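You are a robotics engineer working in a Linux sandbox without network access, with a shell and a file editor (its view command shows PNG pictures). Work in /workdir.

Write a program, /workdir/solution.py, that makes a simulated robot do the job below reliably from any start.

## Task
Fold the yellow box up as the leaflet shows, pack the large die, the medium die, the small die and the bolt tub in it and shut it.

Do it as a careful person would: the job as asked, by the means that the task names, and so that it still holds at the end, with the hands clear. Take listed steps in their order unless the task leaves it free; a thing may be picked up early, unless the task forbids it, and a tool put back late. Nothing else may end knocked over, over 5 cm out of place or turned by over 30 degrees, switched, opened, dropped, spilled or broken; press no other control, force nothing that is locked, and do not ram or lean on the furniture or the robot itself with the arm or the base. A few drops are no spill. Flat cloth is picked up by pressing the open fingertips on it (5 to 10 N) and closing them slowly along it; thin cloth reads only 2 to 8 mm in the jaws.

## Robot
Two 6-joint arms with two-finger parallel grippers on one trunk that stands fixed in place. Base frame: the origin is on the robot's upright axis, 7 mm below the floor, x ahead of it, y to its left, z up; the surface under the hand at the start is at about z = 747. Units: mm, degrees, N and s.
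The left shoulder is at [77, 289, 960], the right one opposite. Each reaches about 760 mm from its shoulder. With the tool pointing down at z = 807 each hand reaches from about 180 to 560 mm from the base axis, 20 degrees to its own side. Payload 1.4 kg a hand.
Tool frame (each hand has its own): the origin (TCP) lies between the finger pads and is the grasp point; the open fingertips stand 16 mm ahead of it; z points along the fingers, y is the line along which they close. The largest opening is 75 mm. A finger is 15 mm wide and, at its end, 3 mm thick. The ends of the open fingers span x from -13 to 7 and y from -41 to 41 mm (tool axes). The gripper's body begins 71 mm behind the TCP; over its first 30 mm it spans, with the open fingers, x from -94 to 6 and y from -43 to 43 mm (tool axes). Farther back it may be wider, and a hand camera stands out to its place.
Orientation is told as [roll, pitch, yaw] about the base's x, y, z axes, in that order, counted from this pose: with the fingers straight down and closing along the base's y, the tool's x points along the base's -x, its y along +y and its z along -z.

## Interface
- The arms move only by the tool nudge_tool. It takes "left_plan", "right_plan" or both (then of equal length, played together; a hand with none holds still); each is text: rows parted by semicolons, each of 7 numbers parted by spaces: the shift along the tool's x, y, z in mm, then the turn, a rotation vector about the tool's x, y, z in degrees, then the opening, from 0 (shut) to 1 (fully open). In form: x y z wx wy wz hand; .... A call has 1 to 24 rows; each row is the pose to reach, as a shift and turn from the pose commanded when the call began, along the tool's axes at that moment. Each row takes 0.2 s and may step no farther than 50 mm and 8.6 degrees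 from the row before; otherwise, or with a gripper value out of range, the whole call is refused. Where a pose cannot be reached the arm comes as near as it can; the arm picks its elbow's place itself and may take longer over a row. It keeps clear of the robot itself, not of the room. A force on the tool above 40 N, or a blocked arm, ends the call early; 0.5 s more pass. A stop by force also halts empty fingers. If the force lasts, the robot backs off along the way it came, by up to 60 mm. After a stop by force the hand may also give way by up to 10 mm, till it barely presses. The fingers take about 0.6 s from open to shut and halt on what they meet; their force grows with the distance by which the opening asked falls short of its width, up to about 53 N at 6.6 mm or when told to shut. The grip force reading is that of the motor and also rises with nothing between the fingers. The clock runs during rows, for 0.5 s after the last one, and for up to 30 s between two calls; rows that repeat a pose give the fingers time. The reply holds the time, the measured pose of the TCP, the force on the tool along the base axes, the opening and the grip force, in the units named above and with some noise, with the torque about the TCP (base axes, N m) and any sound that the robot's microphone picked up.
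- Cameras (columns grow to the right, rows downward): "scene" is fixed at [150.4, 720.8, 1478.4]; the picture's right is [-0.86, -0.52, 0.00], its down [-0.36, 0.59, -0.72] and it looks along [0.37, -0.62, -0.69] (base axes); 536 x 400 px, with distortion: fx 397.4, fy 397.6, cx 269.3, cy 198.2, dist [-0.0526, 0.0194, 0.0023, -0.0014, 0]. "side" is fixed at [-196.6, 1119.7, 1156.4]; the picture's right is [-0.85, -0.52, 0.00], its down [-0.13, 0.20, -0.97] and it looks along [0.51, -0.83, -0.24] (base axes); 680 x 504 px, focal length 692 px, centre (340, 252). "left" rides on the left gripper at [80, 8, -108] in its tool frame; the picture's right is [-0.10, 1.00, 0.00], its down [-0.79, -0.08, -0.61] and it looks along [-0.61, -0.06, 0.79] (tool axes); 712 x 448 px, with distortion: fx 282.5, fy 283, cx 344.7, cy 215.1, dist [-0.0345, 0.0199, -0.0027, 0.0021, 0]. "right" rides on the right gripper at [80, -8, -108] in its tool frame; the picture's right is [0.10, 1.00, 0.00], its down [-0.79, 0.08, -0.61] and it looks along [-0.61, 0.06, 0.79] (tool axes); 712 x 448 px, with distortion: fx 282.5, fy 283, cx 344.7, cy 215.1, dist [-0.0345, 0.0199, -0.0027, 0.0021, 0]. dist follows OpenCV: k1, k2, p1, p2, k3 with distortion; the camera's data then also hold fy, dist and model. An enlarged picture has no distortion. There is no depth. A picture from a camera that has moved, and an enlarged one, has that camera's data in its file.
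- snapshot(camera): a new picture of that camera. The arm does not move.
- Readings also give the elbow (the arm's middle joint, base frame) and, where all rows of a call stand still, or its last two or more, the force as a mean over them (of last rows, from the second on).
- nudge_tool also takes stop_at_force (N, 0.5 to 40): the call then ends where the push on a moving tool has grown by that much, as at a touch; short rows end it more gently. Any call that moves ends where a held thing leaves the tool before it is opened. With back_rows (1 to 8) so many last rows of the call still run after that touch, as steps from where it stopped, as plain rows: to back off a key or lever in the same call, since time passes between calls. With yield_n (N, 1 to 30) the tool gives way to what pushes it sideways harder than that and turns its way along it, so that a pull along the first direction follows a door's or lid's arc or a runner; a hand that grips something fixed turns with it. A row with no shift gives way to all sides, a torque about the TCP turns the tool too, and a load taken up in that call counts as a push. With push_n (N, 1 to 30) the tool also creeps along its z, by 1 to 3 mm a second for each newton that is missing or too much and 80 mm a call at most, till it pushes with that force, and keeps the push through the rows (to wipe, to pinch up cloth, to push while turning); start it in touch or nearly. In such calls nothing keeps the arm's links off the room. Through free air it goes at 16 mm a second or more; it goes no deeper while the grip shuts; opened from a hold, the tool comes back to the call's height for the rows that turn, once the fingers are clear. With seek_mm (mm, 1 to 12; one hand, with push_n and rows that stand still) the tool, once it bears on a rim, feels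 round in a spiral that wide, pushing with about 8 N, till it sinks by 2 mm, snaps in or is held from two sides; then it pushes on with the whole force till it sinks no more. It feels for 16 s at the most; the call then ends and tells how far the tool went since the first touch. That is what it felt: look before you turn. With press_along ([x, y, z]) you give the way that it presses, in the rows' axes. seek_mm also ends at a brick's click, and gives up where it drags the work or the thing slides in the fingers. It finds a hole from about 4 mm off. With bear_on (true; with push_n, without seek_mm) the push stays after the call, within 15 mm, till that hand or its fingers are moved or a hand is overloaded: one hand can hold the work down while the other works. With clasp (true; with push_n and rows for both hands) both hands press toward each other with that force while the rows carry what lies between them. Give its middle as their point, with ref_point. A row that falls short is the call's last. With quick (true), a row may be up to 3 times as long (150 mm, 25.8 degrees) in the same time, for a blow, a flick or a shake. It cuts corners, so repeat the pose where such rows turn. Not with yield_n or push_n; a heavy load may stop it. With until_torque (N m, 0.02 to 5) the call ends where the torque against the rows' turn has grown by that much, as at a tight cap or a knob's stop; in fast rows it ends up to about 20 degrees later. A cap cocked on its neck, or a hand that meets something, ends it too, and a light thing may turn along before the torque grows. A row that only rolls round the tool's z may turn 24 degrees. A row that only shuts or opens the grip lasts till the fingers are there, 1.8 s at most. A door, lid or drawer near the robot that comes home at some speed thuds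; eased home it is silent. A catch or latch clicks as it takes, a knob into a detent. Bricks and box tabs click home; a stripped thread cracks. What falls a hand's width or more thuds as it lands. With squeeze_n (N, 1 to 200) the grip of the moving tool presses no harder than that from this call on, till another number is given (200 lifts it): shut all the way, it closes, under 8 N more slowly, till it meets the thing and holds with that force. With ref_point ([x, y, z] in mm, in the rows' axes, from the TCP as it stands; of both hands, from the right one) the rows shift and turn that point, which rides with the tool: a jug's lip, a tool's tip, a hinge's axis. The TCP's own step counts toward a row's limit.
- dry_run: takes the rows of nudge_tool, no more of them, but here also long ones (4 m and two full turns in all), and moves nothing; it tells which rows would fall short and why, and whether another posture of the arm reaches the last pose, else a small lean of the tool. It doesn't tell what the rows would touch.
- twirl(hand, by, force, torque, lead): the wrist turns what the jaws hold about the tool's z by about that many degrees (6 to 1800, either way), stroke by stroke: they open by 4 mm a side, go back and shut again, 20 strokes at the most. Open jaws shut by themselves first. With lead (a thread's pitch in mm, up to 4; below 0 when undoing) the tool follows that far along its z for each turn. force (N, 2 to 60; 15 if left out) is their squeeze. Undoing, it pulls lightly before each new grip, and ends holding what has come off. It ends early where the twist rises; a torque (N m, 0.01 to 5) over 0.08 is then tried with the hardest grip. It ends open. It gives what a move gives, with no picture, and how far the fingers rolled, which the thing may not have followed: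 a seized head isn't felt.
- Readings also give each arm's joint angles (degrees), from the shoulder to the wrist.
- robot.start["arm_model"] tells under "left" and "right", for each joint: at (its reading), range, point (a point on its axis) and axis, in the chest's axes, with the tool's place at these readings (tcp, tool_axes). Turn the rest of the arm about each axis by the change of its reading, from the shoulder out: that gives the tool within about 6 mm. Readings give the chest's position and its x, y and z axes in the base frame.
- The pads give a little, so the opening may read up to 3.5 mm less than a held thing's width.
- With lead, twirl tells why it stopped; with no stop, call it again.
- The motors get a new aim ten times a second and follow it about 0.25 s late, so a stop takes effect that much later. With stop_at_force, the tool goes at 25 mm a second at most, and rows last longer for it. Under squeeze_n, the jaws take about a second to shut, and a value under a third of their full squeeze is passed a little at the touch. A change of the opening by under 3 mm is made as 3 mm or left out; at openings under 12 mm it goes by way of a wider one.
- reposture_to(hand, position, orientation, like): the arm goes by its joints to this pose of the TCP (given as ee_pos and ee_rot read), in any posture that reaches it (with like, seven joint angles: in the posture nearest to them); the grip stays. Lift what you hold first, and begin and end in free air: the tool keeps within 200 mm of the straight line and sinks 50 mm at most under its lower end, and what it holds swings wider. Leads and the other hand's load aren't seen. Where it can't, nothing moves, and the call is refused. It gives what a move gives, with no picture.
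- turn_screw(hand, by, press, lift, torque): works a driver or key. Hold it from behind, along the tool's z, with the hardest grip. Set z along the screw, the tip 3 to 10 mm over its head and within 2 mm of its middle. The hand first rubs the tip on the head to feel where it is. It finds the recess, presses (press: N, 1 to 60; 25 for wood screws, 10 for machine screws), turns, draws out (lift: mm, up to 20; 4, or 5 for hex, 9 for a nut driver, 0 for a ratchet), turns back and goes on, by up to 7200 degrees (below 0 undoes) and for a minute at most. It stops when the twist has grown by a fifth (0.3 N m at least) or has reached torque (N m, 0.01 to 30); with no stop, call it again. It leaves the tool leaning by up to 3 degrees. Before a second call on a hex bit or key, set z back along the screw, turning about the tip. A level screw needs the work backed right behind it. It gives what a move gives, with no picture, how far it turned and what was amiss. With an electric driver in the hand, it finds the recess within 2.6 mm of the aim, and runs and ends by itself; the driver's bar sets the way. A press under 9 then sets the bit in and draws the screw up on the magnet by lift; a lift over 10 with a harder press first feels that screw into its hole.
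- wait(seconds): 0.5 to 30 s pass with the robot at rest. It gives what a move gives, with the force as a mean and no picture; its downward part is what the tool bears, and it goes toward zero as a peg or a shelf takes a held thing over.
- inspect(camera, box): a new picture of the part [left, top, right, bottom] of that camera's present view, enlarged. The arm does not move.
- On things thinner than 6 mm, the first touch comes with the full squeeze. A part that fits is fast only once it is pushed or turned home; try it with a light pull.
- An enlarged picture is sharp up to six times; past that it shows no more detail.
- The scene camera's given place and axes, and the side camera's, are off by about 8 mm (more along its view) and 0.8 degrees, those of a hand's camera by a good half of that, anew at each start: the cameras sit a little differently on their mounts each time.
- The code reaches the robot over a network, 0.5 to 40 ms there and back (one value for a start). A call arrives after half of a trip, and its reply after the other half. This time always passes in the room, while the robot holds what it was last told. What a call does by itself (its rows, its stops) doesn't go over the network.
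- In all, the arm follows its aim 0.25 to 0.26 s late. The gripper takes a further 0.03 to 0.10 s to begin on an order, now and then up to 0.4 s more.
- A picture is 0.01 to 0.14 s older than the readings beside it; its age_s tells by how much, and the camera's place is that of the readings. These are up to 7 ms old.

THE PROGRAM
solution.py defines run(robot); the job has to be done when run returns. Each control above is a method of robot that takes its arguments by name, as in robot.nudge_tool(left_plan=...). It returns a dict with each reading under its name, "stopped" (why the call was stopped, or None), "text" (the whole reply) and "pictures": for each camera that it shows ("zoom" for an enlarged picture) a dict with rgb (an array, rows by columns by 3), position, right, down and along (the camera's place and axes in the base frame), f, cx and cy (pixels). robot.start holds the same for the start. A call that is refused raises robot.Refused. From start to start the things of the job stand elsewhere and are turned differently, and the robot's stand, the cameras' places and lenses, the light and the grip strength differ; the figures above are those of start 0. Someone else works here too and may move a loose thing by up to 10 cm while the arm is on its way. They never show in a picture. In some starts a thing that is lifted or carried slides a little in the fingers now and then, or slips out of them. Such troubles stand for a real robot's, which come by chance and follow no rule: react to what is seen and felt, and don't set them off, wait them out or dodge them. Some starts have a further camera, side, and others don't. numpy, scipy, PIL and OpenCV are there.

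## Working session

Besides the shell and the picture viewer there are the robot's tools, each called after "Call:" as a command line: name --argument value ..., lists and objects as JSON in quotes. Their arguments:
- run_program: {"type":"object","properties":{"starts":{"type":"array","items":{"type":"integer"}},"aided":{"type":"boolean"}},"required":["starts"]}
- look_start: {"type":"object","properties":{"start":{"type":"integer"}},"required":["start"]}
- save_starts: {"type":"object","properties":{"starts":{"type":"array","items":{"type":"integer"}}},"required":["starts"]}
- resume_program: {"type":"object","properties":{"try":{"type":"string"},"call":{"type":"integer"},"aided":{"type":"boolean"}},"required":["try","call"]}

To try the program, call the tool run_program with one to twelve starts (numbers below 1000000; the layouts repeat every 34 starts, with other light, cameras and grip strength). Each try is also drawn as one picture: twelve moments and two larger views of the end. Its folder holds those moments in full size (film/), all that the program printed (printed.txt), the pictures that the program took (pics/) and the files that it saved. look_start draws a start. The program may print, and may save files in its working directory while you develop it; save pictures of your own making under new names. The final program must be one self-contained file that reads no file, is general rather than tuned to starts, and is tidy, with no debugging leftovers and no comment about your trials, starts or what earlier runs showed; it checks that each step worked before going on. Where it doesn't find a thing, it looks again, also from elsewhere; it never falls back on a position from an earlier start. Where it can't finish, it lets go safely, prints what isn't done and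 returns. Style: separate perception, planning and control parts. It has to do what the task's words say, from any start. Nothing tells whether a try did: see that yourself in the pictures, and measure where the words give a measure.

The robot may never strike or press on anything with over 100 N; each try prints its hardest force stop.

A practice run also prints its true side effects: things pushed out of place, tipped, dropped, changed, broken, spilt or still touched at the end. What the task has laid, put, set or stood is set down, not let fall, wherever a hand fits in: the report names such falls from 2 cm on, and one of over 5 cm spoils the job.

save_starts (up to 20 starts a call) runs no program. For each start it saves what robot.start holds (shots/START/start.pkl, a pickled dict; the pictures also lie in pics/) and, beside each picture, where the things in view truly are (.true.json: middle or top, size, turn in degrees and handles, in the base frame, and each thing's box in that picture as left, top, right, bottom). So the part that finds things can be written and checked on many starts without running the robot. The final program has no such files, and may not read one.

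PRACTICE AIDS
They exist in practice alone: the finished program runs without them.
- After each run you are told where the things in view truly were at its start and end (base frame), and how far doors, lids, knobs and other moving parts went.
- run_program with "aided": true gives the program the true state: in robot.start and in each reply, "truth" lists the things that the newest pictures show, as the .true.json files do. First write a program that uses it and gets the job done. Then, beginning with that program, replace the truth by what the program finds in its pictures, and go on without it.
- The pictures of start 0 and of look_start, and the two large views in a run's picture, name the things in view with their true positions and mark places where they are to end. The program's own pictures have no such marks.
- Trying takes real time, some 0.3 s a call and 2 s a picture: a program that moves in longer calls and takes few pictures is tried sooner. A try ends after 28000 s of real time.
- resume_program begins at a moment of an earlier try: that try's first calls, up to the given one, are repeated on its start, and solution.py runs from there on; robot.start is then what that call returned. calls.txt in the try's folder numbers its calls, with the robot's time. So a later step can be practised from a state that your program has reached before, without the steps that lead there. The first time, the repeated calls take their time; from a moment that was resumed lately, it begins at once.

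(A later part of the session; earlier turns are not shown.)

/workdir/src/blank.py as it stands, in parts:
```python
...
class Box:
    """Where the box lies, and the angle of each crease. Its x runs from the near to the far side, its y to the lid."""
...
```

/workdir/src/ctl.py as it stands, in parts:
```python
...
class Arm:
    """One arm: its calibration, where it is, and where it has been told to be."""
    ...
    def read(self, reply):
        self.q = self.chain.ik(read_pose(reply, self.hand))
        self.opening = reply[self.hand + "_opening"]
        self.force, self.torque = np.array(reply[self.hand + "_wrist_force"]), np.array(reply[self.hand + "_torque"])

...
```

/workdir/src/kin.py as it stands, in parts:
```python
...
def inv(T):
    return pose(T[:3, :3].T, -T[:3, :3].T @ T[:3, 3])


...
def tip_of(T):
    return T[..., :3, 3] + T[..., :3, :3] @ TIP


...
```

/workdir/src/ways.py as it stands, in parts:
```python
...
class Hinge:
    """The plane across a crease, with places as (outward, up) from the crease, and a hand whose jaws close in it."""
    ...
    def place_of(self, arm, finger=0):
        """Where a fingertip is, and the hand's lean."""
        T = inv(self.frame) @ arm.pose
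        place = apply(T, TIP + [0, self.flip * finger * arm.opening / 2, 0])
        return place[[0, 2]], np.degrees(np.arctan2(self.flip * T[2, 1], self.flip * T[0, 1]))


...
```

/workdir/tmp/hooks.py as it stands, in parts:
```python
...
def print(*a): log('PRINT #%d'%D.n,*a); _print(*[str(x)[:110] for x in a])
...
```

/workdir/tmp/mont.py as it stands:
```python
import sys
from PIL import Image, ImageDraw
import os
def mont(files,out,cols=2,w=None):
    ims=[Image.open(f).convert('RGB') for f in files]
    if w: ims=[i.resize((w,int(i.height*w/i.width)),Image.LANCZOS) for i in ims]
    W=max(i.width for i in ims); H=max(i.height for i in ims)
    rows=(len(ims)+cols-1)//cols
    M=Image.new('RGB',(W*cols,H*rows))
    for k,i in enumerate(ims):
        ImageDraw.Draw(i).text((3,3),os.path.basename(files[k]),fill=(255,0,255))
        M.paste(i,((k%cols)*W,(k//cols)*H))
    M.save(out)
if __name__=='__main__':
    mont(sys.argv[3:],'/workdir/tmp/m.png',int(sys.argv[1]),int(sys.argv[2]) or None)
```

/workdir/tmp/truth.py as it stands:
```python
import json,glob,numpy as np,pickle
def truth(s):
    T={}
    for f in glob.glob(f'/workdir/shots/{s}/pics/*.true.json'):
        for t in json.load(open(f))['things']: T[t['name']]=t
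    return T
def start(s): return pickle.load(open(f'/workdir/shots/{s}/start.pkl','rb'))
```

```bash
cd /workdir && python3 tmp/lg.py 101 | grep -v 'left the tool; the comm\w*$'
```

```text
== 101_start10 
   find#53 2 ['s2', 'm1', 'l1', 'b1']
   find#55 3 ['m1', 's1', 'l1', 'b1']
survey #55 t=76 wall 74 13 rms [1.  0.8 0.8 0.2 0.1 0.2] ['scene', 'side'] [422.   74.8 729.5] 7
#55 near_side l: 18 28 52 73 79
#113 far_side l: -1 2 19 30 39 72
   [199]  stopped in row 21 (left hand): the held thing left the tool; the comma 79 [#205 moved 7/0]
#205 near_front_ear r: 91
#229 near_back_ear l: 91
#248 far_back_ear l: 75 87
#286 carry l to (385,140,-10)
#299 far_front_ear l: 76 [#317 moved 44/15] 92
#340 top l: 2 7 8
   [386]  stopped in row 14 (left hand): the held thing left the tool; the comma 12
#391 top l: 15 18 19
#422 carry l to (400,80,10)
#431 front r:
   rolled#446 tip [ 17.1 -51.4  52.7] dev [17.1  8.3 25. ] op 38.9 front=91 top=39 inner=53 ns=81 nfe=104 ffe=97 fbe=89
   pinched#448 tip [ 22.7 -60.3  54.9] dev [22.7  7.8 42.4] op 0.0 front=91 top=43 inner=46 ns=81 nfe=102 ffe=102 fbe=89
   rocked#450 tip [ 19.6 -58.2  46.3] dev [19.6  9.9 33.7] op 0.0 front=92 top=44 inner=47 ns=82 nfe=103 fs=82 ffe=103 fbe=89
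   released#452 tip [ 15.1 -68.1  83.9] dev [15.1 -0.  11.4] op 30.3 front=80 top=30 inner=31 ns=80 fbe=89
   pressed#459 tip [  2.  -68.4  44.4] dev [ 2.  -2.9 -8.1] op 0.0 front=72 top=49 inner=52 ns=80 fbe=89 66,73 [#464 ag0.69 front=54(seen 66) top=26(seen 90) inner=26(seen 73)]
PRINT #465 Not done: the front does not fold
END #471 t=828 wall 916
== 101_start21 
   find#55 2 ['m1', 's2', 'l1', 'b1']
   find#57 3 ['m1', 's1', 'l2', 'b1']
   find#59 4 ['m1', 's1', 'l1', 'b1']
survey #59 t=84 wall 82 14 rms [1.3 0.9 1.6 0.2 0.2 0.2] ['scene', 'side'] [417.5  99.1 743.4] 10
#59 near_side l: 18 30 59 73
   [114]  stopped in row 21 (left hand): the held thing left the tool; the comma 79
#119 far_side l: 16 27 36 69 77
#179 far_back_ear l: 86
#201 near_back_ear l: 90
#220 near_front_ear r: 90
#240 carry l to (385,120,-20)
#253 far_front_ear r: 62 84 [#298 moved 14/4]
#299 top l: 1 0 0 1 0
   [380]  stopped in row 12 (left hand): the held thing left the tool; the comma 0
#385 top l: -0
PRINT #398 Not done: the top does not fold
END #403 t=693 wall 769
== 101_start26 
   find#54 2 ['l2', 'm2', 's435', 'b2']
   find#56 3 ['l2', 'm2', 'b2']
   find#58 4 ['s4', 'm3', 'l2', 'b2']
   find#60 5 ['s4', 'm3', 'l2', 'b2']
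   find#63 6 ['s4', 'm3', 'l5', 'b2']
survey #63 t=104 wall 98 14 rms [0.8 0.7 1.3 0.2 0.3 0.2] ['scene', 'side'] [401.3 166.8 748.6] 4
#63 far_side l: 12 23
#91 near_side l: 17 28 57 73 78
#154 far_side l: 31 67
   [188]  stopped in row 1 (left hand): the held thing left the tool; the comman 79 [#194 moved 4/0]
#194 far_back_ear l: 84
#215 near_back_ear l: 90
#234 far_front_ear l: 76 [#250 moved 22/8] 86 [#271 moved 12/4]
#272 carry l to (370,160,-10)
#281 near_front_ear r: 50 90 [#320 moved 15/7]
#321 top l: 7 12 17 21
#371 carry l to (310,140,0)  [#381 moved 4/0]
#381 front r:
   rolled#395 tip [ 24.1 -54.2  55.8] dev [-0.9  5.5 28.1] op 37.6 front=94 top=56 inner=21 ns=80 nfe=117 fs=80 ffe=119 fbe=86
   pinched#397 tip [ 29.1 -45.4  54.9] dev [ 4.1 22.7 42.4] op 0.0 front=93 top=61 inner=20 ns=82 nfe=119 fs=82 ffe=120 fbe=86
   rocked#400 tip [ 22.1 -46.   42.3] dev [-2.9 22.1 29.7] op 0.0 front=92 top=67 inner=20 ns=84 nfe=120 fs=84 ffe=121 fbe=86
   released#402 tip [ 26.8 -61.4  80.8] dev [1.8 6.7 8.2] op 29.4 front=74 top=60 inner=13 ns=79 fs=79 fbe=86
   pressed#409 tip [ 19.3 -56.6  40.6] dev [ -5.7   8.9 -11.9] op 0.0 front=55 top=81 inner=36 ns=87 nfe=116 fs=88 ffe=115 fbe=86 50,69 [#414 top=68(seen 90) inner=21(seen 69)]
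PRINT #415 Not done: the front does not fold
END #421 t=768 wall 851
```

```bash
cd /workdir && cat > tmp/pv.py <<'E'
"""pv.py RUN cols width call...: montage of the pictures taken at or just after these calls"""
import sys,glob,os; sys.path.insert(0,'/workdir/tmp')
from mont import mont
fs=[]; run=sys.argv[1]
for a in sys.argv[4:]:
    if ':' in a: run,a=a.split(':')
    P=sorted(glob.glob(f'/workdir/runs/{run}*/pics/*.png'),key=lambda f:int(os.path.basename(f).split('_')[0]))
    fs.append(next(f for f in P if int(os.path.basename(f).split('_')[0])>=int(a)))
mont(fs,'/workdir/tmp/m.png',int(sys.argv[2]),int(sys.argv[3]))
E
ls runs/101_start10/pics/*.png | tail -12 | xargs -n1 basename | tr '\n' ' '; ls runs/101_start21/pics/*.png | tail -5 | xargs -n1 basename | tr '\n' ' '; grep -n "^#3[0-9][0-9].*top" runs/101_start21/dev.txt | head -2;  grep "front r" runs/101_start*/dev.txt; grep -l "roll" tmp/*.py | head -20
```

```text
479_zoom.png 480_zoom.png 487_zoom.png 488_zoom.png 497_zoom.png 499_zoom.png 501_zoom.png 503_zoom.png 511_zoom.png 513_right.png 514_zoom.png 515_zoom.png 429_zoom.png 430_zoom.png 442_left.png 443_zoom.png 444_zoom.png 47:#315 t=560/634 top l (-16, -1, 0) 
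49:#329 t=580/656 top l (-16, -1, 0) 
runs/101_start10/dev.txt:#431 t=758/848 front r (0, -1, 10) pin [ 0. 58.] tilt 20
runs/101_start26/dev.txt:#381 t=699/778 front r (25, -1, 10) pin [ 0. 58.] tilt 20
tmp/a12.py
tmp/c5.py
tmp/c6.py
tmp/e13.py
tmp/e16.py
tmp/f1.py
```

```bash
cd /workdir && python3 tmp/pv.py 101_start10 3 440 497 499 511 101_start21:442 443 444; cat tmp/e16.py | head -60
```

```text
exec_f1
def run(robot):
    rig,L,a=begin(robot)
    try:
        B,F=see('start'); f=-1
        H,point,P,show=roll_front(a,f,-8)
        def zoom(t):
            pic(None,(0,-63,35),70,'scene'); print(t,st(a,H),[KEEP['F'][n] for n in('front','top','inner','near_side','far_side')])
        rig.go({a:up(a,70)})
        C=lambda z,fz=0,x=-6:Step(hand_at(H,(x,z),0,f),0,force=(0,0,-fz))
        rig.go({a:[C(70),C(60)]},40); rig.settle(a); zoom('above')
        for fz in (5,12,20,30):
            rig.go({a:[C(52,fz)]},20); zoom(fz)
        rig.go({a:[C(52),C(70)]},40); zoom('off')
        X.R.wait(seconds=10); zoom('wait')
    finally: X.R.save()
```

View /workdir/tmp/m.png

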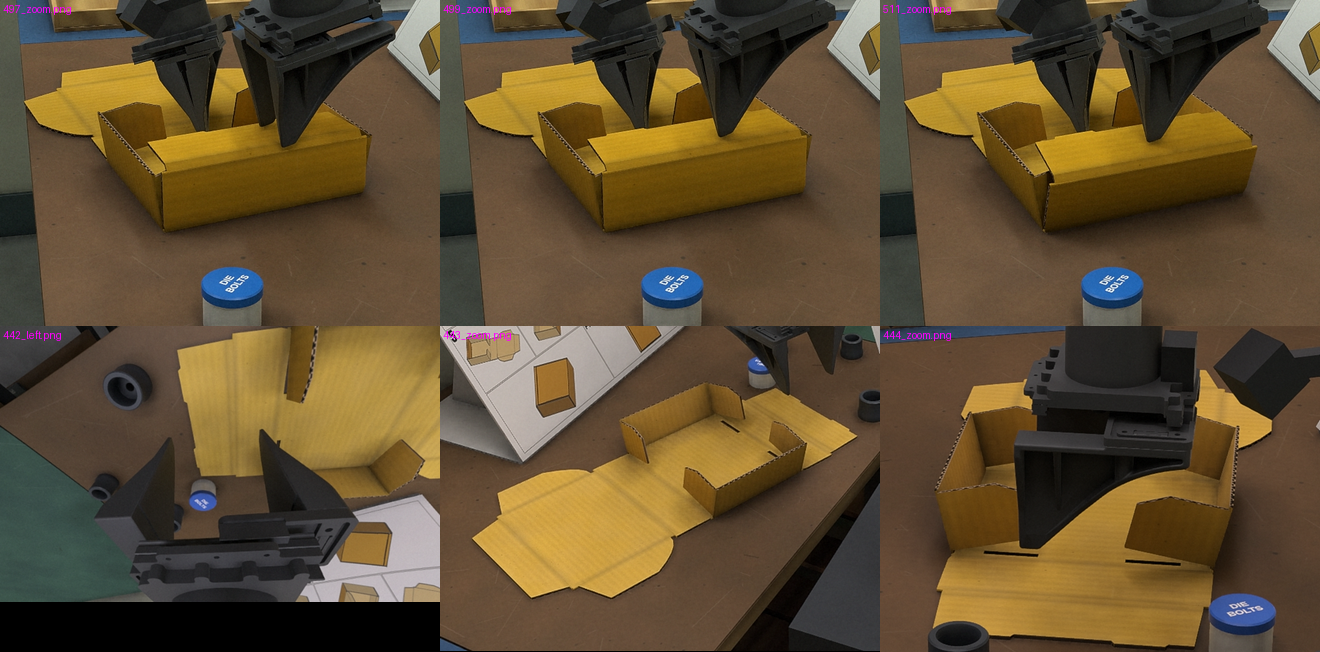

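```bash
cd /workdir && sed -n '/^def roll_front/,/^def [a-z_]*(.*):$/p' tmp/f1.py | head -50; cat tmp/e13.py | head -50; ls -t tmp/e1*.py; grep -n "def hand_at" -A8 tmp/f1.py src_old/*.py | head -14
```

```text
def roll_front(a,f,along=0):
    rig=X.rig; H=hinge_frame(KEEP['B'],'front',along); F=KEEP['F']
    def point(fa,b,r): return 48.1*un(fa)[0]+6.8*un(fa+b/2)[0]+r*un(fa+b)[0]-1.5*un(fa+b)[1]
    def P(p,lean,w,force=(0,0),**k): return Step(hand_at(H,p,lean,f,(0,-w/2-1,16)),w,force=H[:3,:3]@[force[0],0,force[1]],at=np.array([0,-f*(w/2+1),16]),**k)
    a0,b0=F['front'],F['top']+F['inner']; r=30
    show=lambda t:pic(t+' '+st(a,H),at=(0,-70,30),size=120)
    return H,point,P,show

def ear_paths(name,angles,radius=44,height=11):
exec_f1
def run(robot):
    rig,L,a=begin(robot)
    try:
        B,F=see('start'); f=-1
        H,point,P,show=roll_front(a,f,-8); r=35; ln=-30
        p=point(36,42,r-8)+[12,0]
        rig.go({a:[P(p+[0,50],ln,60),P(p,ln,60)]},80); rig.settle(a,tolerance=2)
        rig.go({a:[P(point(50,65,r),ln,75,(-2,0)),P(point(55,90,r),ln,75,(-2,-2)),P(point(58,108,r),ln,70,(-1,-4))]},50); show('58/108')
        rig.go({a:[P(point(60,108,r),ln,w,(-1,-4)) for w in (62,54,47)]+[P(point(75,100,r),ln,45,(-3,-5)),P(point(90,95,r),ln,48,(-5,-6))]},50); show('90/95')
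        rig.go({a:[P(point(90,115,r),-18,44,(-6,-8)),P(point(90,135,r),-8,36,(-6,-8))]},40); show('135')
    finally: X.R.save()
tmp/e19.py
tmp/e18.py
tmp/e17.py
tmp/e16.py
tmp/e15.py
tmp/e14.py
tmp/e13.py
tmp/e12.py
tmp/e11.py
tmp/e10.py
tmp/e1.py
tmp/f1.py:7:def hand_at(H,p,lean,flip,tip=(0,0,16),beta=0):
tmp/f1.py-8-    """tip: (x, outward, z) in hand"""
tmp/f1.py-9-    c=np.array([np.cos(np.radians(lean)),0,np.sin(np.radians(lean))]); z=rot(c,beta)@np.array([c[2],0,-c[0]]); y=flip*c
tmp/f1.py-10-    R=np.array([np.cross(y,z),y,z]).T
tmp/f1.py-11-    return H@pose(R,np.array([p[0],0,p[1]])-R@np.array([tip[0],tip[1]*flip,tip[2]]))
tmp/f1.py-12-def un(phi):
tmp/f1.py-13-    c,s=np.cos(np.radians(phi)),np.sin(np.radians(phi)); return np.array([c,s]),np.array([-s,c])
tmp/f1.py-14-def two_point(H,L,phi,lean,s,flip,press=3,extra=0):
tmp/f1.py-15-    u,n=un(phi); E=L*u-1.5*n; r=np.radians(phi-lean)
```

```bash
cd /workdir && for f in e11 e12 e14 e15; do echo "## $f"; sed -n '5,$p' tmp/$f.py | grep -v finally; done; for r in 067 068 069 070 071 072 073; do echo "# $r"; cut -c1-190 runs/${r}_*/printed.txt | head -9; done
```

```text
## e11
    B,F=_see(*a,**k); F['top0']=F.get('top',0); F['top']=F['top0']+0.87*F.get('inner',0); return B,F
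def run(robot):
    rig,L,Rr=begin(robot)
    try:
        B,F=see('start')
        rig.go({Rr:pose(p=(0,-80,0))@Rr.aim})
        pin(L,(0,25),away=(0,1))
        push_ear(Rr,'far_front_ear',140)
        H=hinge_frame(KEEP['B'],'top'); f=best_flip(Rr,lambda f:hand_at(H,(20,20),10,f)); print(f)
        travel(Rr,hand_at(H,(20,20),0,f),75)
        raise_panel(Rr,'top',53.1,0,f,inner=11); pic('raised')
        h=grip_panel(Rr,'top',53.1,0,f,14); pic('gripped')
## e12
        B,F=see('start')
        H=hinge_frame(KEEP['B'],'top'); f=-1; LL=53.1; w=40
        travel(a,hand_at(H,(40,20),-10,f),w)
        for lean,push,press in ((-8,15,15),(-8,25,20),(-15,15,15),(-15,25,20),(-30,15,15),(-30,25,20),(-45,20,15)):
            P=lambda x,z,fx=0,fz=0,**k:Step(hand_at(H,(x,z),lean,f,(0,w/2,16)),w,force=H[:3,:3]@[-fx,0,-fz],**k)
            try:
                rig.go({a:[P(LL+8,25),P(LL+7,6)]},80); rig.settle(a,tolerance=2)
                rig.go({a:[P(LL+7,-3),P(LL+7,-3,0,6),P(LL,-3,push,6),P(LL,-3,push,press),P(LL,-3,push,press)]},25)
                tip=lambda:'%s F %s'%(apply(inv(H)@a.pose,(0,f*w/2,16)),H[:3,:3].T@np.array(rig.reply['right_wrist_force']))
                def ang(): B,F=see(); return '%.1f'%(F['top']+F['inner']*.87+F['front']*1.9)
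                print(lean,push,press,tip(),end=' | ')
                rig.go({a:[P(LL,-3,push,4),P(LL-1,7,push,0)]},60); print(tip(),ang(),end=' ')
                for _ in range(2): X.R.wait(seconds=1); print(ang(),end=' ')
                print()
                rig.go({a:[P(LL+2,7),P(LL+10,10)]},60)
            except Unreachable as e: print(e); rig.go({a:up(a,30)}); rig.anchor(a)
## e14
        B,F=see('start'); LS=48.2
        push_over(L,'near_side',LS,45,-1,160,extra=4)
        push_over(L,'far_side',LS,30,1,160,lean=0,extra=4)
        travel(L,L.aim); pic('end')
## e15
        B,F=see('start'); LS=48.2
        push_ear(L,'near_back_ear',165); push_ear(L,'far_back_ear',165)
        unpin(Rr); travel(Rr,pose(p=(0,-100,0))@Rr.aim)
        pin(L,(0,50),away=(0,1))
        push_ear(Rr,'near_front_ear',165); push_ear(Rr,'far_front_ear',165)
        lift_edge(Rr,'top',53.1,0,-1,goal=80)
        pic('end',size=200)
# 067
start #223 box 388 101 yaw 12.0 tilt 0 inner=56 top=97 front=88 nfe=90 nbe=4 ns=90 fs=90 fbe=76 ffe=90
s r tip [-2.2 -7.9  3.3] dev [  4.   -8.2 -30. ] op 50.3 ff 0 F [ 2.7 -5.4  4.9] #224 box 388 101 yaw 12.0 tilt 0 inner=56 top=97 front=88 nfe=90 nbe=4 ns=90 fs=90 fbe=76 ffe=90
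16 r tip [-5.9 -6.9  3.5] dev [-2.5 -6.9 -6.5] op 17.8 ff 10 F [-2.7  2.3 -0.1] #226 box 388 101 yaw 12.0 tilt 0 inner=92 top=77 front=89 nfe=90 nbe=4 ns=90 fs=90 fbe=76 ffe=90
0 r tip [-2.3 -7.   3.5] dev [ 1.1 -7.  -6.5] op 8.5 ff 56 F [-4.4  7.1 -1.1] #228 box 388 101 yaw 12.0 tilt 0 inner=110 top=70 front=90 nfe=90 nbe=4 ns=90 fs=90 fbe=76 ffe=90
right_finger_force: 55.9
right_joint angles: [42.3, 67.0, 0.0, 52.1, 57.0, 86.0, 27.7]
right_elbow: [254.0, -123.1, 1063.0]
right joints allow a turn about the tool's z of: [90.0, -150.0]
chest position: [-0.3, 0.0, 960.0]
# 068
start #228 box 388 101 yaw 12.0 tilt 0 inner=110 top=70 front=90 nfe=90 nbe=4 ns=90 fs=90 fbe=76 ffe=90
lean8 r tip [-1.6 -1.4  8.9] dev [ 1.8 -1.4 -1.1] op 8.9 ff 56 F [3.4 2.5 0.4] #230 box 388 101 yaw 12.0 tilt 2 inner=108 top=72 front=90 back=2 nfe=90 nbe=4 ns=90 fs=90 fbe=76 ffe=90
Traceback (most recent call last):
  File "solution.py", line 1019, in run
    rig.go({a:[C(0,lean=16)]},30); show('lean16')
# 069
start #228 box 388 101 yaw 12.0 tilt 0 inner=110 top=70 front=90 nfe=90 nbe=4 ns=90 fs=90 fbe=76 ffe=90
off r tip [-3.1 -1.1 61.3] dev [ 0.3 -1.1 -3.7] op 30.3 ff 0 F [-1.7  1.7 -3.5] #230 box 388 101 yaw 12.0 tilt 0 inner=108 top=70 front=90 nfe=90 nbe=4 ns=90 fs=90 fbe=76 ffe=90
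press r tip [-6.1 -5.  44.8] dev [-1.1 -5.  -6.2] op 0.0 ff 42 F [-1.4  5.5 24.4] #232 box 388 101 yaw 12.1 tilt 0 inner=108 top=70 front=90 nfe=90 nbe=4 ns=90 fs=90 fbe=76 ffe=90
off r tip [-2.5 -1.3 75.6] dev [ 0.9 -1.3 -4.4] op 0.0 ff 42 F [-0.3  2.3 -3. ] #234 box 388 101 yaw 12.2 tilt 0 inner=108 top=70 front=90 nfe=90 nbe=4 ns=90 fs=90 fbe=76 ffe=90
# 070
start #226 box 388 101 yaw 12.0 tilt 0 inner=92 top=77 front=89 nfe=90 nbe=4 ns=90 fs=90 fbe=76 ffe=90
8 17.8 9.9 88.8 76.5 92.8
11 17.4 9.2 88.9 76.2 93.2
14 17.4 9.3 88.9 76.0 93.6
18 8.9 35.9 90.0 70.6 109.5
23 8.5 34.5 90.0 70.6 109.5
30 8.5 35.0 90.0 70.6 109.5
40 8.5 41.4 90.0 70.7 109.5
25 8.5 40.9 90.0 70.7 109.5
# 071
start #248 box 388 101 yaw 12.2 tilt 0 inner=108 top=70 front=90 nfe=90 nbe=4 ns=90 fs=90 fbe=76 ffe=90
  [251] left hand out of reach, approached as far as the arm can row 8 (row 8: the arm would meet the other arm; short by 4.0 mm and 2.0 degrees)
Traceback (most recent call last):
  File "solution.py", line 1018, in run
    unpin(L); travel(L,tip_pose(B,(-20,60,40),rot('z',-90)@rot('y',-10)),75); rig.go({L:tip_pose(B,(-45,20,30),rot('z',-90)@rot('y',-10))})
# 072
start #228 box 388 101 yaw 12.0 tilt 0 inner=110 top=70 front=90 nfe=90 nbe=4 ns=90 fs=90 fbe=76 ffe=90
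8.5 56.4 [90.0, 69.8, 110.4]
8.9 14.4 [90.0, 69.8, 110.2]
10.4 2.9 [89.8, 69.6, 108.6]
13.3 0.0 [89.8, 69.6, 108.6]
16.6 0.0 [89.8, 69.6, 108.5]
21.8 1.4 [89.1, 68.7, 101.6]
{'name': 'yellow box inner wall', 'centre': [410.0, 46.0, 760.0], 'handles': [[409.0, 49.0, 745.0]], 'moves': 'turns', 'axis': [-0.98, -0.22, 0.0], 'pivot': [411.0, 42.0, 783.0], 'now': 101.
# 073
start #228 box 388 101 yaw 12.0 tilt 0 inner=110 top=70 front=90 nfe=90 nbe=4 ns=90 fs=90 fbe=76 ffe=90
out 16.3 56.1 lean -14 [89.4, 60.1, 111.3, 90.2, 89.9, 89.6, 89.5]
t: 356.0
left_ee_pos: [381.7, 162.5, 745.9]
left_ee_rot: [-14.6, -39.6, -67.1]
left_wrist_force: [0.7, 1.9, 25.1]
left_torque: [-0.03, 0.06, 0.06]
left_opening: 0.0
left_finger_force: 39.0
```

```bash
cd /workdir && for r in 061 062 063 064 065 066; do echo "# $r"; grep -E "tip|^start" runs/${r}_*/printed.txt | sed -E 's/box [0-9]+ [0-9]+ yaw [-0-9.]+ tilt [0-9]+//; s/nbe=[0-9]+ //; s/fbe=[0-9]+ //; s/ +/ /g' | cut -c1-170 | head -8; done; grep -E "^(out|[-0-9]+ |above|off|wait|in |lean)" runs/073_*/printed.txt runs/074_*/printed.txt | cut -d: -f2- | cut -c1-150 | head -16
```

```text
# 061
start #149 nfe=-34 nbe=-34 ns=87 fs=87 fbe=-33 ffe=-33
 pushed l tip [-88.1 73.1 10.2] dev [-18.5 46.2 -3.4] op 0.0 ff 39 F [-0.2 26.8 20. ] #157 front=2 back=-7 nfe=-34 ns=103 fs=87 fbe=-33 ffe=-33
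 pushed l tip [31.2 29.9 15.1] dev [-3.4 2.7 0. ] op 0.0 ff 39 F [-5.4 3.2 2. ] #165 nfe=-34 ns=87 fs=84 ffe=-33
 pin cost -0.9 tilt 40 l tip [-5. 52.8 2. ] dev [-5. 2.8 -4.7] op 0.0 ff 39 F [ 0.7 2.5 25.5]
 pushed r tip [-58.7 -13. 13.4] dev [ 3.3 -1.2 -0.5] op 0.0 ff 43 F [-4.2 -2.6 2.7] #183 nfe=153 ns=82 fs=87 ffe=-33
 pushed r tip [ 66.8 -23.9 12.2] dev [-3.1 -2.3 -1.1] op 0.0 ff 43 F [-7.1 -3.8 2.1] #191 nfe=80 ns=80 fs=83 ffe=163
 lifted r tip [-42.1 -3.6 56.7] dev [-16.5 -3.6 -5.1] op 75.1 ff 0 F [ 3.1 -7. 0. ] #199 nfe=80 ns=80 fs=83 ffe=84
# 062
start #202 nfe=80 ns=80 fs=83 ffe=84
 lifted r tip [-52.3 -12.3 42.5] dev [ -8.3 -12.3 -19.8] op 75.1 ff 0 F [ 3.9 -7.5 0. ] #211 nfe=80 ns=80 fs=83 ffe=84
# 063
start #213 nfe=80 ns=80 fs=83 ffe=84
# 064
start #202 nfe=80 ns=80 fs=83 ffe=84
 lifted r tip [-57.5 -9.6 47.3] dev [-13.6 -9.6 -15. ] op 75.1 ff 0 F [ 4. -8.1 0.7] #211 nfe=80 ns=80 fs=83 ffe=84
# 065
start #202 nfe=80 ns=80 fs=83 ffe=84
 lifted r tip [-54.2 -16.1 44.4] dev [-10.6 -16.1 -11.9] op 72.2 ff 0 F [ 3.8 -9.3 0.3] #209 top=22 front=2 nfe=80 ns=80 fs=83 ffe=84
ready r tip [113.7 -1.3 15. ] dev [-0.2 -1.3 -1.3] op 0.0 ff 43 F [0.4 1.5 2.2] #213 top=22 front=2 nfe=80 ns=80 fs=83 ffe=84
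48/50 r tip [47.7 -0.5 60.9] dev [ 4.6 -0.5 -5.9] op 30.3 ff 0 F [ 3. -0.3 -1.8] #215 inner=11 top=58 front=31 nfe=80 ns=80 fs=83 ffe=84
70/55 r tip [26.1 -2.7 60.7] dev [ 0.3 -2.7 -4. ] op 65.1 ff 0 F [ 3.9 -6.5 1.7] #217 inner=9 top=57 front=62 nfe=82 ns=79 fs=83 ffe=84
80/80 r tip [ 0.4 -2.1 56.4] dev [-4.5 -2. -1.6] op 65.1 ff 0 F [ 5.2 -6.3 3.6] #219 inner=10 top=64 front=82 nfe=95 ns=80 fs=83 ffe=90
84/105 r tip [-3.9 -0.9 40.9] dev [-0.2 -0.9 -7.6] op 59.2 ff 0 F [ 5.5 -6.7 7.9] #221 inner=19 top=90 front=82 nfe=92 ns=90 fs=90 ffe=89
86/130 r tip [-1.9 -8.2 3.3] dev [ 4. -8.2 -30. ] op 50.3 ff 0 F [ 3.2 -5. 4.6] #223 inner=56 top=97 front=88 nfe=90 ns=90 fs=90 ffe=90
# 066
start #223 inner=56 top=97 front=88 nfe=90 ns=90 fs=90 ffe=90
out 16.3 56.1 lean -14 [89.4, 60.1, 111.3, 90.2, 89.9, 89.6, 89.5]
9 16.6 56.1 lean -14 [89.4, 59.9, 111.4, 90.2, 89.9, 89.6, 89.5]
11 17.4 38.4 lean -15 [89.4, 58.9, 111.4, 90.2, 89.9, 89.6, 89.5]
13 17.8 35.8 lean -16 [89.4, 58.3, 111.5, 90.2, 89.9, 89.6, 89.5]
80 10.7 37.5 lean -7 [89.7, 69.7, 108.8, 90.2, 89.9, 89.6, 89.5]
88 8.5 55.7 lean -0 [90.0, 73.4, 106.9, 90.2, 89.9, 89.6, 89.5]
94 8.5 56.0 lean 4 [90.4, 74.8, 105.5, 90.2, 89.9, 89.9, 89.5]
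100 10.7 56.0 lean 10 [90.6, 74.7, 105.6, 89.7, 89.4, 90.0, 89.5]
9 8.5 55.9 lean 1 [90.3, 72.6, 107.7, 89.6, 89.2, 89.8, 89.5]
13 13.3 0.0 lean 0 [89.7, 72.8, 105.9, 89.5, 89.2, 89.6, 89.5]
30 30.3 0.1 lean 0 [89.7, 73.0, 105.8, 89.5, 89.2, 89.6, 89.5]
wait 30.3 0.1 lean 0 [89.7, 73.5, 105.3, 89.4, 89.2, 89.6, 89.5]
above r tip [-5.8 -1.7 59.9] dev [ 0.2 -1.7 -0.1] op 0.0 ff 43 F [-4.3  7.9  0.2] [89.7, 73.8, 105.1, 89.4, 89.1]
5 r tip [-4.4 -4.6 49. ] dev [ 1.6 -4.5 -3. ] op 0.0 ff 43 F [-3.7  4.6  9.9] [89.5, 80.7, 98.3, 89.4, 89.1]
12 r tip [-3.8 -4.7 46.8] dev [ 2.2 -4.7 -5.2] op 0.0 ff 44 F [-1.3  0.6 13.4] [89.5, 80.7, 98.3, 89.4, 89.1]
20 r tip [-4.3 -6.  44.3] dev [ 1.7 -6.  -7.7] op 0.0 ff 43 F [ 0.8 -2.5 22.4] [89.4, 82.1, 97.0, 89.4, 89.1]
```

```bash
cd /workdir && cat > tmp/cl.py <<'E'
"""cl.py RUN from to crease: fingertips in the hinge frame per call"""
exec(open('/workdir/tmp/lib.py').read()); import zlib
d=pickle.load(open(glob.glob(f'/workdir/runs/{sys.argv[1]}*/dev.pkl')[0],'rb')); a0,a1=int(sys.argv[2]),int(sys.argv[3])
S=pickle.loads(zlib.decompress(d['states'][max(k for k in d['states'] if k<=a0)])); st=S['start']
for p in st['pictures'].values(): p['rgb']=np.zeros(p['rgb'],np.uint8)
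h=sys.argv[5] if len(sys.argv)>5 else 'left'; a=Arm(st,h); x=S['arms'][h=='right']; x.pop('chain'); a.__dict__.update(x)
H=Hinge(sys.argv[4],0,1,0,Box(*S['box']))
for n,k,r in d['calls']:
    if a0<n<=a1 and k=='nudge_tool':
        a.read(r); T=inv(H.frame)@a.pose; H.flip=np.sign(T[0,1]); (pi,l),(po,_)=H.place_of(a,-1),H.place_of(a,1); f=H.frame[:3,:3].T@a.force
        print(n,'in',pi,'out',po,'y %.0f lean %.1f op %.1f ff %.0f'%(tip_of(T)[1],l,a.opening,r[h+'_finger_force']),'F',f,'sh %.2f'%(0.5+(H.frame[:3,1]@a.torque*1000+16*f[0])/max(f[2],8)/max(a.opening,1)))
E
python3 tmp/cl.py 101_start21 299 329 top; echo; python3 tmp/cl.py 101_start10 113 143 far_side; echo;  python3 tmp/cl.py 101_start21 59 72 near_side
```

```text
300 in [-92.2  69.3] out [-64.1  69.8] y 35 lean 1.2 op 29.7 ff 0 F [-0.2  3.1 -1.9] sh 0.04
301 in [-92.2  69.3] out [-64.1  69.8] y 35 lean 1.2 op 29.7 ff 0 F [ 0.2  3.4 -2.3] sh 0.15
302 in [-9.4 28. ] out [64.4 19.2] y -19 lean -6.8 op 74.4 ff 0 F [-0.9 -1.9  1.3] sh 0.35
303 in [-8.6 16.5] out [65.3  8. ] y -18 lean -6.6 op 74.4 ff 0 F [-0.7 -0.4  2.4] sh 0.36
304 in [-12.6  14.6] out [61.2  5.2] y -20 lean -7.2 op 74.4 ff 0 F [-2.9 -6.1  1. ] sh 0.28
305 in [-13.   16.7] out [60.9  7.4] y -19 lean -7.2 op 74.4 ff 0 F [ 0.6  0.1 -1.4] sh 0.35
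306 in [-11.6   6.4] out [61.9 -2.5] y -17 lean -6.9 op 74.1 ff 0 F [ 1.2  2.2 24.9] sh 0.09
307 in [-8.7  1.6] out [65.4 -0.8] y -16 lean -1.8 op 74.1 ff 0 F [-0.3  3.7 22.9] sh 0.10
308 in [-8.9  0.4] out [65.  -1.6] y -17 lean -1.5 op 73.9 ff 0 F [ 0.8  3.1 22.7] sh 0.33
309 in [-10.2   0.2] out [63.9 -1.6] y -17 lean -1.4 op 74.1 ff 0 F [ 3.8  5.  23.3] sh 0.80
310 in [-6.6  0.7] out [55.8 -1.3] y -16 lean -1.8 op 62.5 ff 10 F [ 2.5  3.1 22.3] sh 0.70
311 in [-7.6 -1.9] out [35.  27.3] y -22 lean 34.4 op 51.7 ff 0 F [ 2.7 -5.5 28.5] sh 1.47
312 in [-11.   69.4] out [63.8 69.6] y -20 lean 0.1 op 74.8 ff 0 F [-2.7 -7.1 -0.4] sh 0.27
316 in [-14.3  28.3] out [60. 20.] y -17 lean -6.3 op 74.8 ff 0 F [-3.6 -4.6  0.8] sh 0.33
317 in [-13.4  17.3] out [60.9  9.2] y -16 lean -6.2 op 74.8 ff 0 F [0.  1.  1.7] sh 0.50
318 in [-17.   16.6] out [57.3  8.1] y -18 lean -6.5 op 74.8 ff 0 F [-3.7 -6.1  1.2] sh 0.17
319 in [-15.1  17.4] out [59.2  8.8] y -17 lean -6.6 op 74.8 ff 0 F [-3.9 -6.7  0.7] sh 0.27
320 in [-13.4   6.1] out [60.8 -2.3] y -18 lean -6.4 op 74.6 ff 0 F [ 1.1  3.2 24.4] sh 0.06
321 in [-12.7   0.8] out [61.7 -1.6] y -17 lean -1.9 op 74.4 ff 0 F [-1.2  3.6 23.1] sh 0.08
322 in [-13.    0.3] out [61.6 -1.7] y -17 lean -1.5 op 74.6 ff 0 F [ 0.1  4.9 23.8] sh 0.21
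323 in [-14.1   0.2] out [60.5 -1.6] y -17 lean -1.4 op 74.6 ff 0 F [ 3.3  4.4 23.9] sh 0.84
324 in [-10.8   0.8] out [53.7 -1.1] y -15 lean -1.6 op 64.5 ff 9 F [ 1.8  2.4 22.2] sh 0.65
325 in [-13.9  -1.9] out [29.  25.6] y -33 lean 32.7 op 51.0 ff 0 F [ 1.9 -8.4 29.4] sh 1.73
326 in [-13.2  70. ] out [60.1 70.7] y -20 lean 0.6 op 73.3 ff 0 F [-2.9 -6.1 -1.4] sh 0.23

114 in [-18.5  24.7] out [55.6 15.3] y 42 lean -7.2 op 74.7 ff 0 F [ 2.7 -1.1  0.7] sh 0.64
115 in [-16.7  18.4] out [57.5  9.7] y 41 lean -6.7 op 74.7 ff 0 F [-2.2  0.4  1.7] sh 0.47
116 in [-24.5   5.8] out [49.4 -5.3] y 44 lean -8.5 op 74.7 ff 0 F [ 3.8 -0.9 26. ] sh 0.06
117 in [-23.3   2.4] out [50.7 -4.6] y 43 lean -5.4 op 74.4 ff 0 F [ 0.3 -0.9 23.8] sh 0.09
118 in [-23.    1.7] out [51.1 -4.2] y 43 lean -4.6 op 74.4 ff 0 F [-1.5 -1.2 24.9] sh 0.05
119 in [-23.5   0.9] out [50.7 -4.5] y 44 lean -4.1 op 74.4 ff 0 F [ 0.1 -1.2 23.5] sh 0.04
120 in [-23.7   0.3] out [50.6 -4.2] y 43 lean -3.4 op 74.4 ff 0 F [-0.7 -1.1 23.6] sh 0.04
121 in [-23.9  -0.8] out [50.4 -4.4] y 44 lean -2.8 op 74.4 ff 0 F [ 0.8 -1.  23.9] sh 0.06
122 in [-24.5  -1.2] out [49.8 -4.2] y 43 lean -2.3 op 74.4 ff 0 F [ 3.5 -1.1 23.3] sh 0.69
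123 in [-22.8  -1.1] out [45.3 -3.8] y 43 lean -2.3 op 68.1 ff 11 F [ 6.1 -1.  23.4] sh 1.03
124 in [-28.6  -0.8] out [14.3 26.9] y 45 lean 32.8 op 51.1 ff 0 F [-2.   0.9 23.7] sh 0.90
125 in [-25.3  58.3] out [47.8 63.5] y 43 lean 4.1 op 73.3 ff 0 F [-6.8  1.4  0.7] sh 0.24
126 in [-18.2  65.5] out [55.1 65.3] y 41 lean -0.2 op 73.3 ff 0 F [-7.7  2.7  0.9] sh 0.15
130 in [-18.2  33.4] out [54.5 24. ] y 40 lean -7.3 op 73.3 ff 0 F [-7.7  1.6  0.2] sh 0.16
131 in [-16.3  19.2] out [56.5 10.6] y 39 lean -6.8 op 73.3 ff 0 F [ 0.6 -0.1  1.2] sh 0.53
132 in [-20.8   4.4] out [51.4 -5.6] y 42 lean -7.8 op 72.9 ff 0 F [-1.3 -0.5 25.5] sh 0.00
133 in [-18.3   2.3] out [53.9 -3.6] y 40 lean -4.6 op 72.5 ff 0 F [-1.6  0.  23.9] sh 0.03
134 in [-19.7   0.7] out [52.6 -4.5] y 41 lean -4.1 op 72.5 ff 0 F [-0.1 -1.5 23.9] sh 0.07
135 in [-19.9  -0.1] out [52.5 -4.4] y 41 lean -3.4 op 72.5 ff 0 F [ 1.2 -1.  22.8] sh 0.04
136 in [-20.   -1.1] out [52.4 -4.5] y 41 lean -2.7 op 72.5 ff 0 F [ 1.3 -2.1 23. ] sh 0.23
137 in [-20.3  -1.4] out [52.1 -4.4] y 41 lean -2.4 op 72.5 ff 0 F [ 3.3 -1.1 23.1] sh 0.53
138 in [-17.   -1.1] out [45.8 -3.9] y 40 lean -2.6 op 62.9 ff 10 F [ 3.6 -0.5 20.7] sh 0.81
139 in [-23.   -0.9] out [19.4 27.7] y 42 lean 34.0 op 51.1 ff 0 F [-0.7 -0.7 22.6] sh 0.90
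140 in [-25.1  58.7] out [49.8 64.1] y 41 lean 4.2 op 75.1 ff 0 F [-7.1  3.   0.9] sh 0.18
141 in [-17.6  65.7] out [57.5 65.5] y 41 lean -0.2 op 75.1 ff 0 F [-6.6  2.3  0.7] sh 0.17

60 in [-60.1 187. ] out [-46.9 186.4] y -313 lean -2.5 op 75.0 ff 0 F [-4.1 -0.1  1. ] sh 0.24
61 in [-14.6  28.2] out [59.9 19.8] y -1 lean -6.4 op 75.0 ff 0 F [ 0.5 -0.4  2.8] sh 0.47
62 in [-14.3  15.6] out [60.3  7.3] y -1 lean -6.4 op 75.0 ff 0 F [ 1.  -0.9  2.4] sh 0.42
63 in [-16.9  17.2] out [57.5  8.4] y -2 lean -6.8 op 75.0 ff 0 F [ 0.3 -1.1 -0.5] sh 0.37
64 in [-17.6  17.7] out [56.8  8.6] y 1 lean -7.0 op 75.0 ff 0 F [ 0.  -0.3 -2.2] sh 0.34
65 in [-13.5   7.5] out [60.8 -0.9] y 0 lean -6.5 op 74.8 ff 0 F [-0.6  1.7 23.8] sh -0.01
66 in [-12.   -1.1] out [62.5 -4.5] y -2 lean -2.7 op 74.6 ff 0 F [-1.3  0.9 28.2] sh 0.07
67 in [-12.   -1.9] out [62.6 -4.4] y -2 lean -1.9 op 74.6 ff 0 F [-0.5  1.2 26.1] sh 0.02
68 in [-12.2  -2.1] out [62.4 -3.6] y -2 lean -1.1 op 74.6 ff 0 F [-1.4  0.2 26.4] sh 0.01
69 in [-12.4  -2.1] out [62.2 -3.1] y -2 lean -0.8 op 74.6 ff 0 F [-1.3  0.5 27.1] sh 0.04
70 in [-13.7  -1.5] out [60.9 -2.1] y -1 lean -0.5 op 74.6 ff 0 F [ 2.3  1.2 25.2] sh 0.51
71 in [-9.7 -2.9] out [55.2 -3.6] y -2 lean -0.6 op 64.9 ff 10 F [ 3.1 -1.3 25.4] sh 0.75
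72 in [-8.8  0.8] out [33.6 32. ] y -0 lean 36.3 op 52.6 ff 2 F [ 0.5  0.3 21.5] sh 0.95
```

```bash
cd /workdir && grep -h -E "^-(8|15|30|45) (15|25|20) " runs/0[5-7]*/printed.txt | cut -c1-170 | head -8; sed -n '/^def lift_edge/,/^def [a-z_]*(.*):$/p' tmp/f1.py | head -24; python3 tmp/cl.py 101_start10 340 353 top | tail -5;  python3 tmp/cl.py 101_start26 321 337 top | tail -5; grep -A1 "top l" runs/101_start26/dev.txt | cut -c1-150
```

```text
def lift_edge(a,name,L,along,f,goal=75,lean=-15,beta=0,w=75,push=12):
    rig=X.rig; H=hinge_frame(KEEP['B'],name,along)
    P=lambda rad,phi,**k:arc_step(H,f,rad,phi,lean,w,beta,**k)
    travel(a,P(L+8,0).T,w)
    rig.go({a:P(L+8,0,z=9)},100); rig.settle(a,tolerance=2)
    rig.go({a:[P(L+8,0,z=-1.5),P(L+8,0,down=6,z=-1.5),P(L,0,radial=push,down=6,z=-1.5),P(L,0,radial=push,down=12,z=-1.5)]},25)
    path=[P(L,0,radial=push,down=3)]+[P(L,p,radial=push*max(.3,1-p/70),tang=p*3/L) for p in np.linspace(10,goal,6)]
    rig.go({a:path},50); see('  lifted '+st(a,H))
    rig.go({a:[P(L,goal*.7),P(L,goal*.4),P(L,goal*.4,x=6),P(L,goal*.4,x=6,z=40)]},60); see('  done')
def push_over(a,name,L,along,f,goal,lean=-10,beta=0,k=3.0,extra=0):
def lift_edge(a,name,L,along,f,goal=75,lean=-6,beta=0,w=72,push=12):
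    rig=X.rig; H=hinge_frame(KEEP['B'],name,along)
    P=lambda rad,phi,**k:arc_step(H,f,rad,phi,lean,w,beta,**k)
    travel(a,P(L+8,0).T,w)
    rig.go({a:P(L+8,0,z=9)},100); rig.settle(a,tolerance=2,rounds=2)
    rig.go({a:[P(L+8,0,z=-1.5),P(L+8,0,down=7,z=-1.5)]},25)
    rig.go({a:[P(L-1,0,radial=3,down=7,z=-1.5),P(L,0,radial=push,down=7,z=-1.5),P(L,0,radial=push,down=15,z=-1.5)]},20)
    path=[P(L,0,radial=push),P(L,8,radial=push,speed=25)]+[P(L,p,radial=push*max(.3,1-p/70),tang=p*3/L) for p in np.linspace(16,goal,6)]
    rig.go({a:path},50); see('  lifted '+st(a,H))
    rig.go({a:[P(L,goal*.7),P(L,goal*.4),P(L,goal*.4,x=6),P(L,goal*.4,x=6,z=40)]},60); see('  done')

def pin2(a,ps,works,force=22):
    rig=X.rig; B=KEEP['B']; o=other_of(a); c,r=arm_balls(o,o.angles(np.array(works)),72); bl=(c.reshape(-1,3),np.tile(r,len(c)))
    best=(-1e9,)
349 in [-10.5   0.9] out [63.5 -0.6] y -16 lean -1.2 op 74.0 ff 0 F [ 1.1  3.7 22.5] sh 0.36
350 in [-11.9   0.8] out [62.5 -0.6] y -16 lean -1.1 op 74.4 ff 0 F [ 2.9  3.8 22.8] sh 0.87
351 in [-9.6  1.7] out [58.1  0.1] y -14 lean -1.3 op 67.7 ff 8 F [ 1.6  1.1 20.7] sh 0.54
352 in [-11.3   0.1] out [32.9 29.7] y -16 lean 33.8 op 53.3 ff 0 F [ 1.9 -8.7 27.9] sh 1.47
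353 in [-11.3  68.7] out [62.  68.4] y -18 lean -0.2 op 73.3 ff 0 F [-2.2 -7.  -0.4] sh 0.26
332 in [-11.8   2.2] out [61.5  1.5] y -20 lean -0.5 op 73.3 ff 0 F [-0.7  0.9 23.8] sh 0.07
333 in [-12.4   2.1] out [60.9  1.9] y -19 lean -0.1 op 73.3 ff 0 F [ 3.8  2.8 23.1] sh 0.75
334 in [-9.   2.1] out [51.8  1.6] y -18 lean -0.4 op 60.8 ff 10 F [ 1.3  1.8 22.5] sh 0.72
335 in [-7.3  2.1] out [36.2 33. ] y -20 lean 35.4 op 53.4 ff 5 F [ 4.1  1.  16.9] sh 1.00
336 in [-12.6  68.5] out [62.4 68.4] y -19 lean -0.1 op 75.0 ff 0 F [-3.7 -2.6 -0.3] sh 0.27
#321 t=602/681 top l (-16, -1, 10) 
  see#339 (359,171,-2) top=7 agree 0.98/775
#339 t=630/706 top l (-16, -1, 10) 
  see#350 (359,171,-2) top=12 agree 0.98/771
#350 t=648/724 top l (-16, -1, 10) 
  see#361 (359,171,-2) top=17 agree 0.98/773
#361 t=666/742 top l (-16, -1, 10) 
  see#371 (359,171,-2) top=21 agree 0.96/774
```

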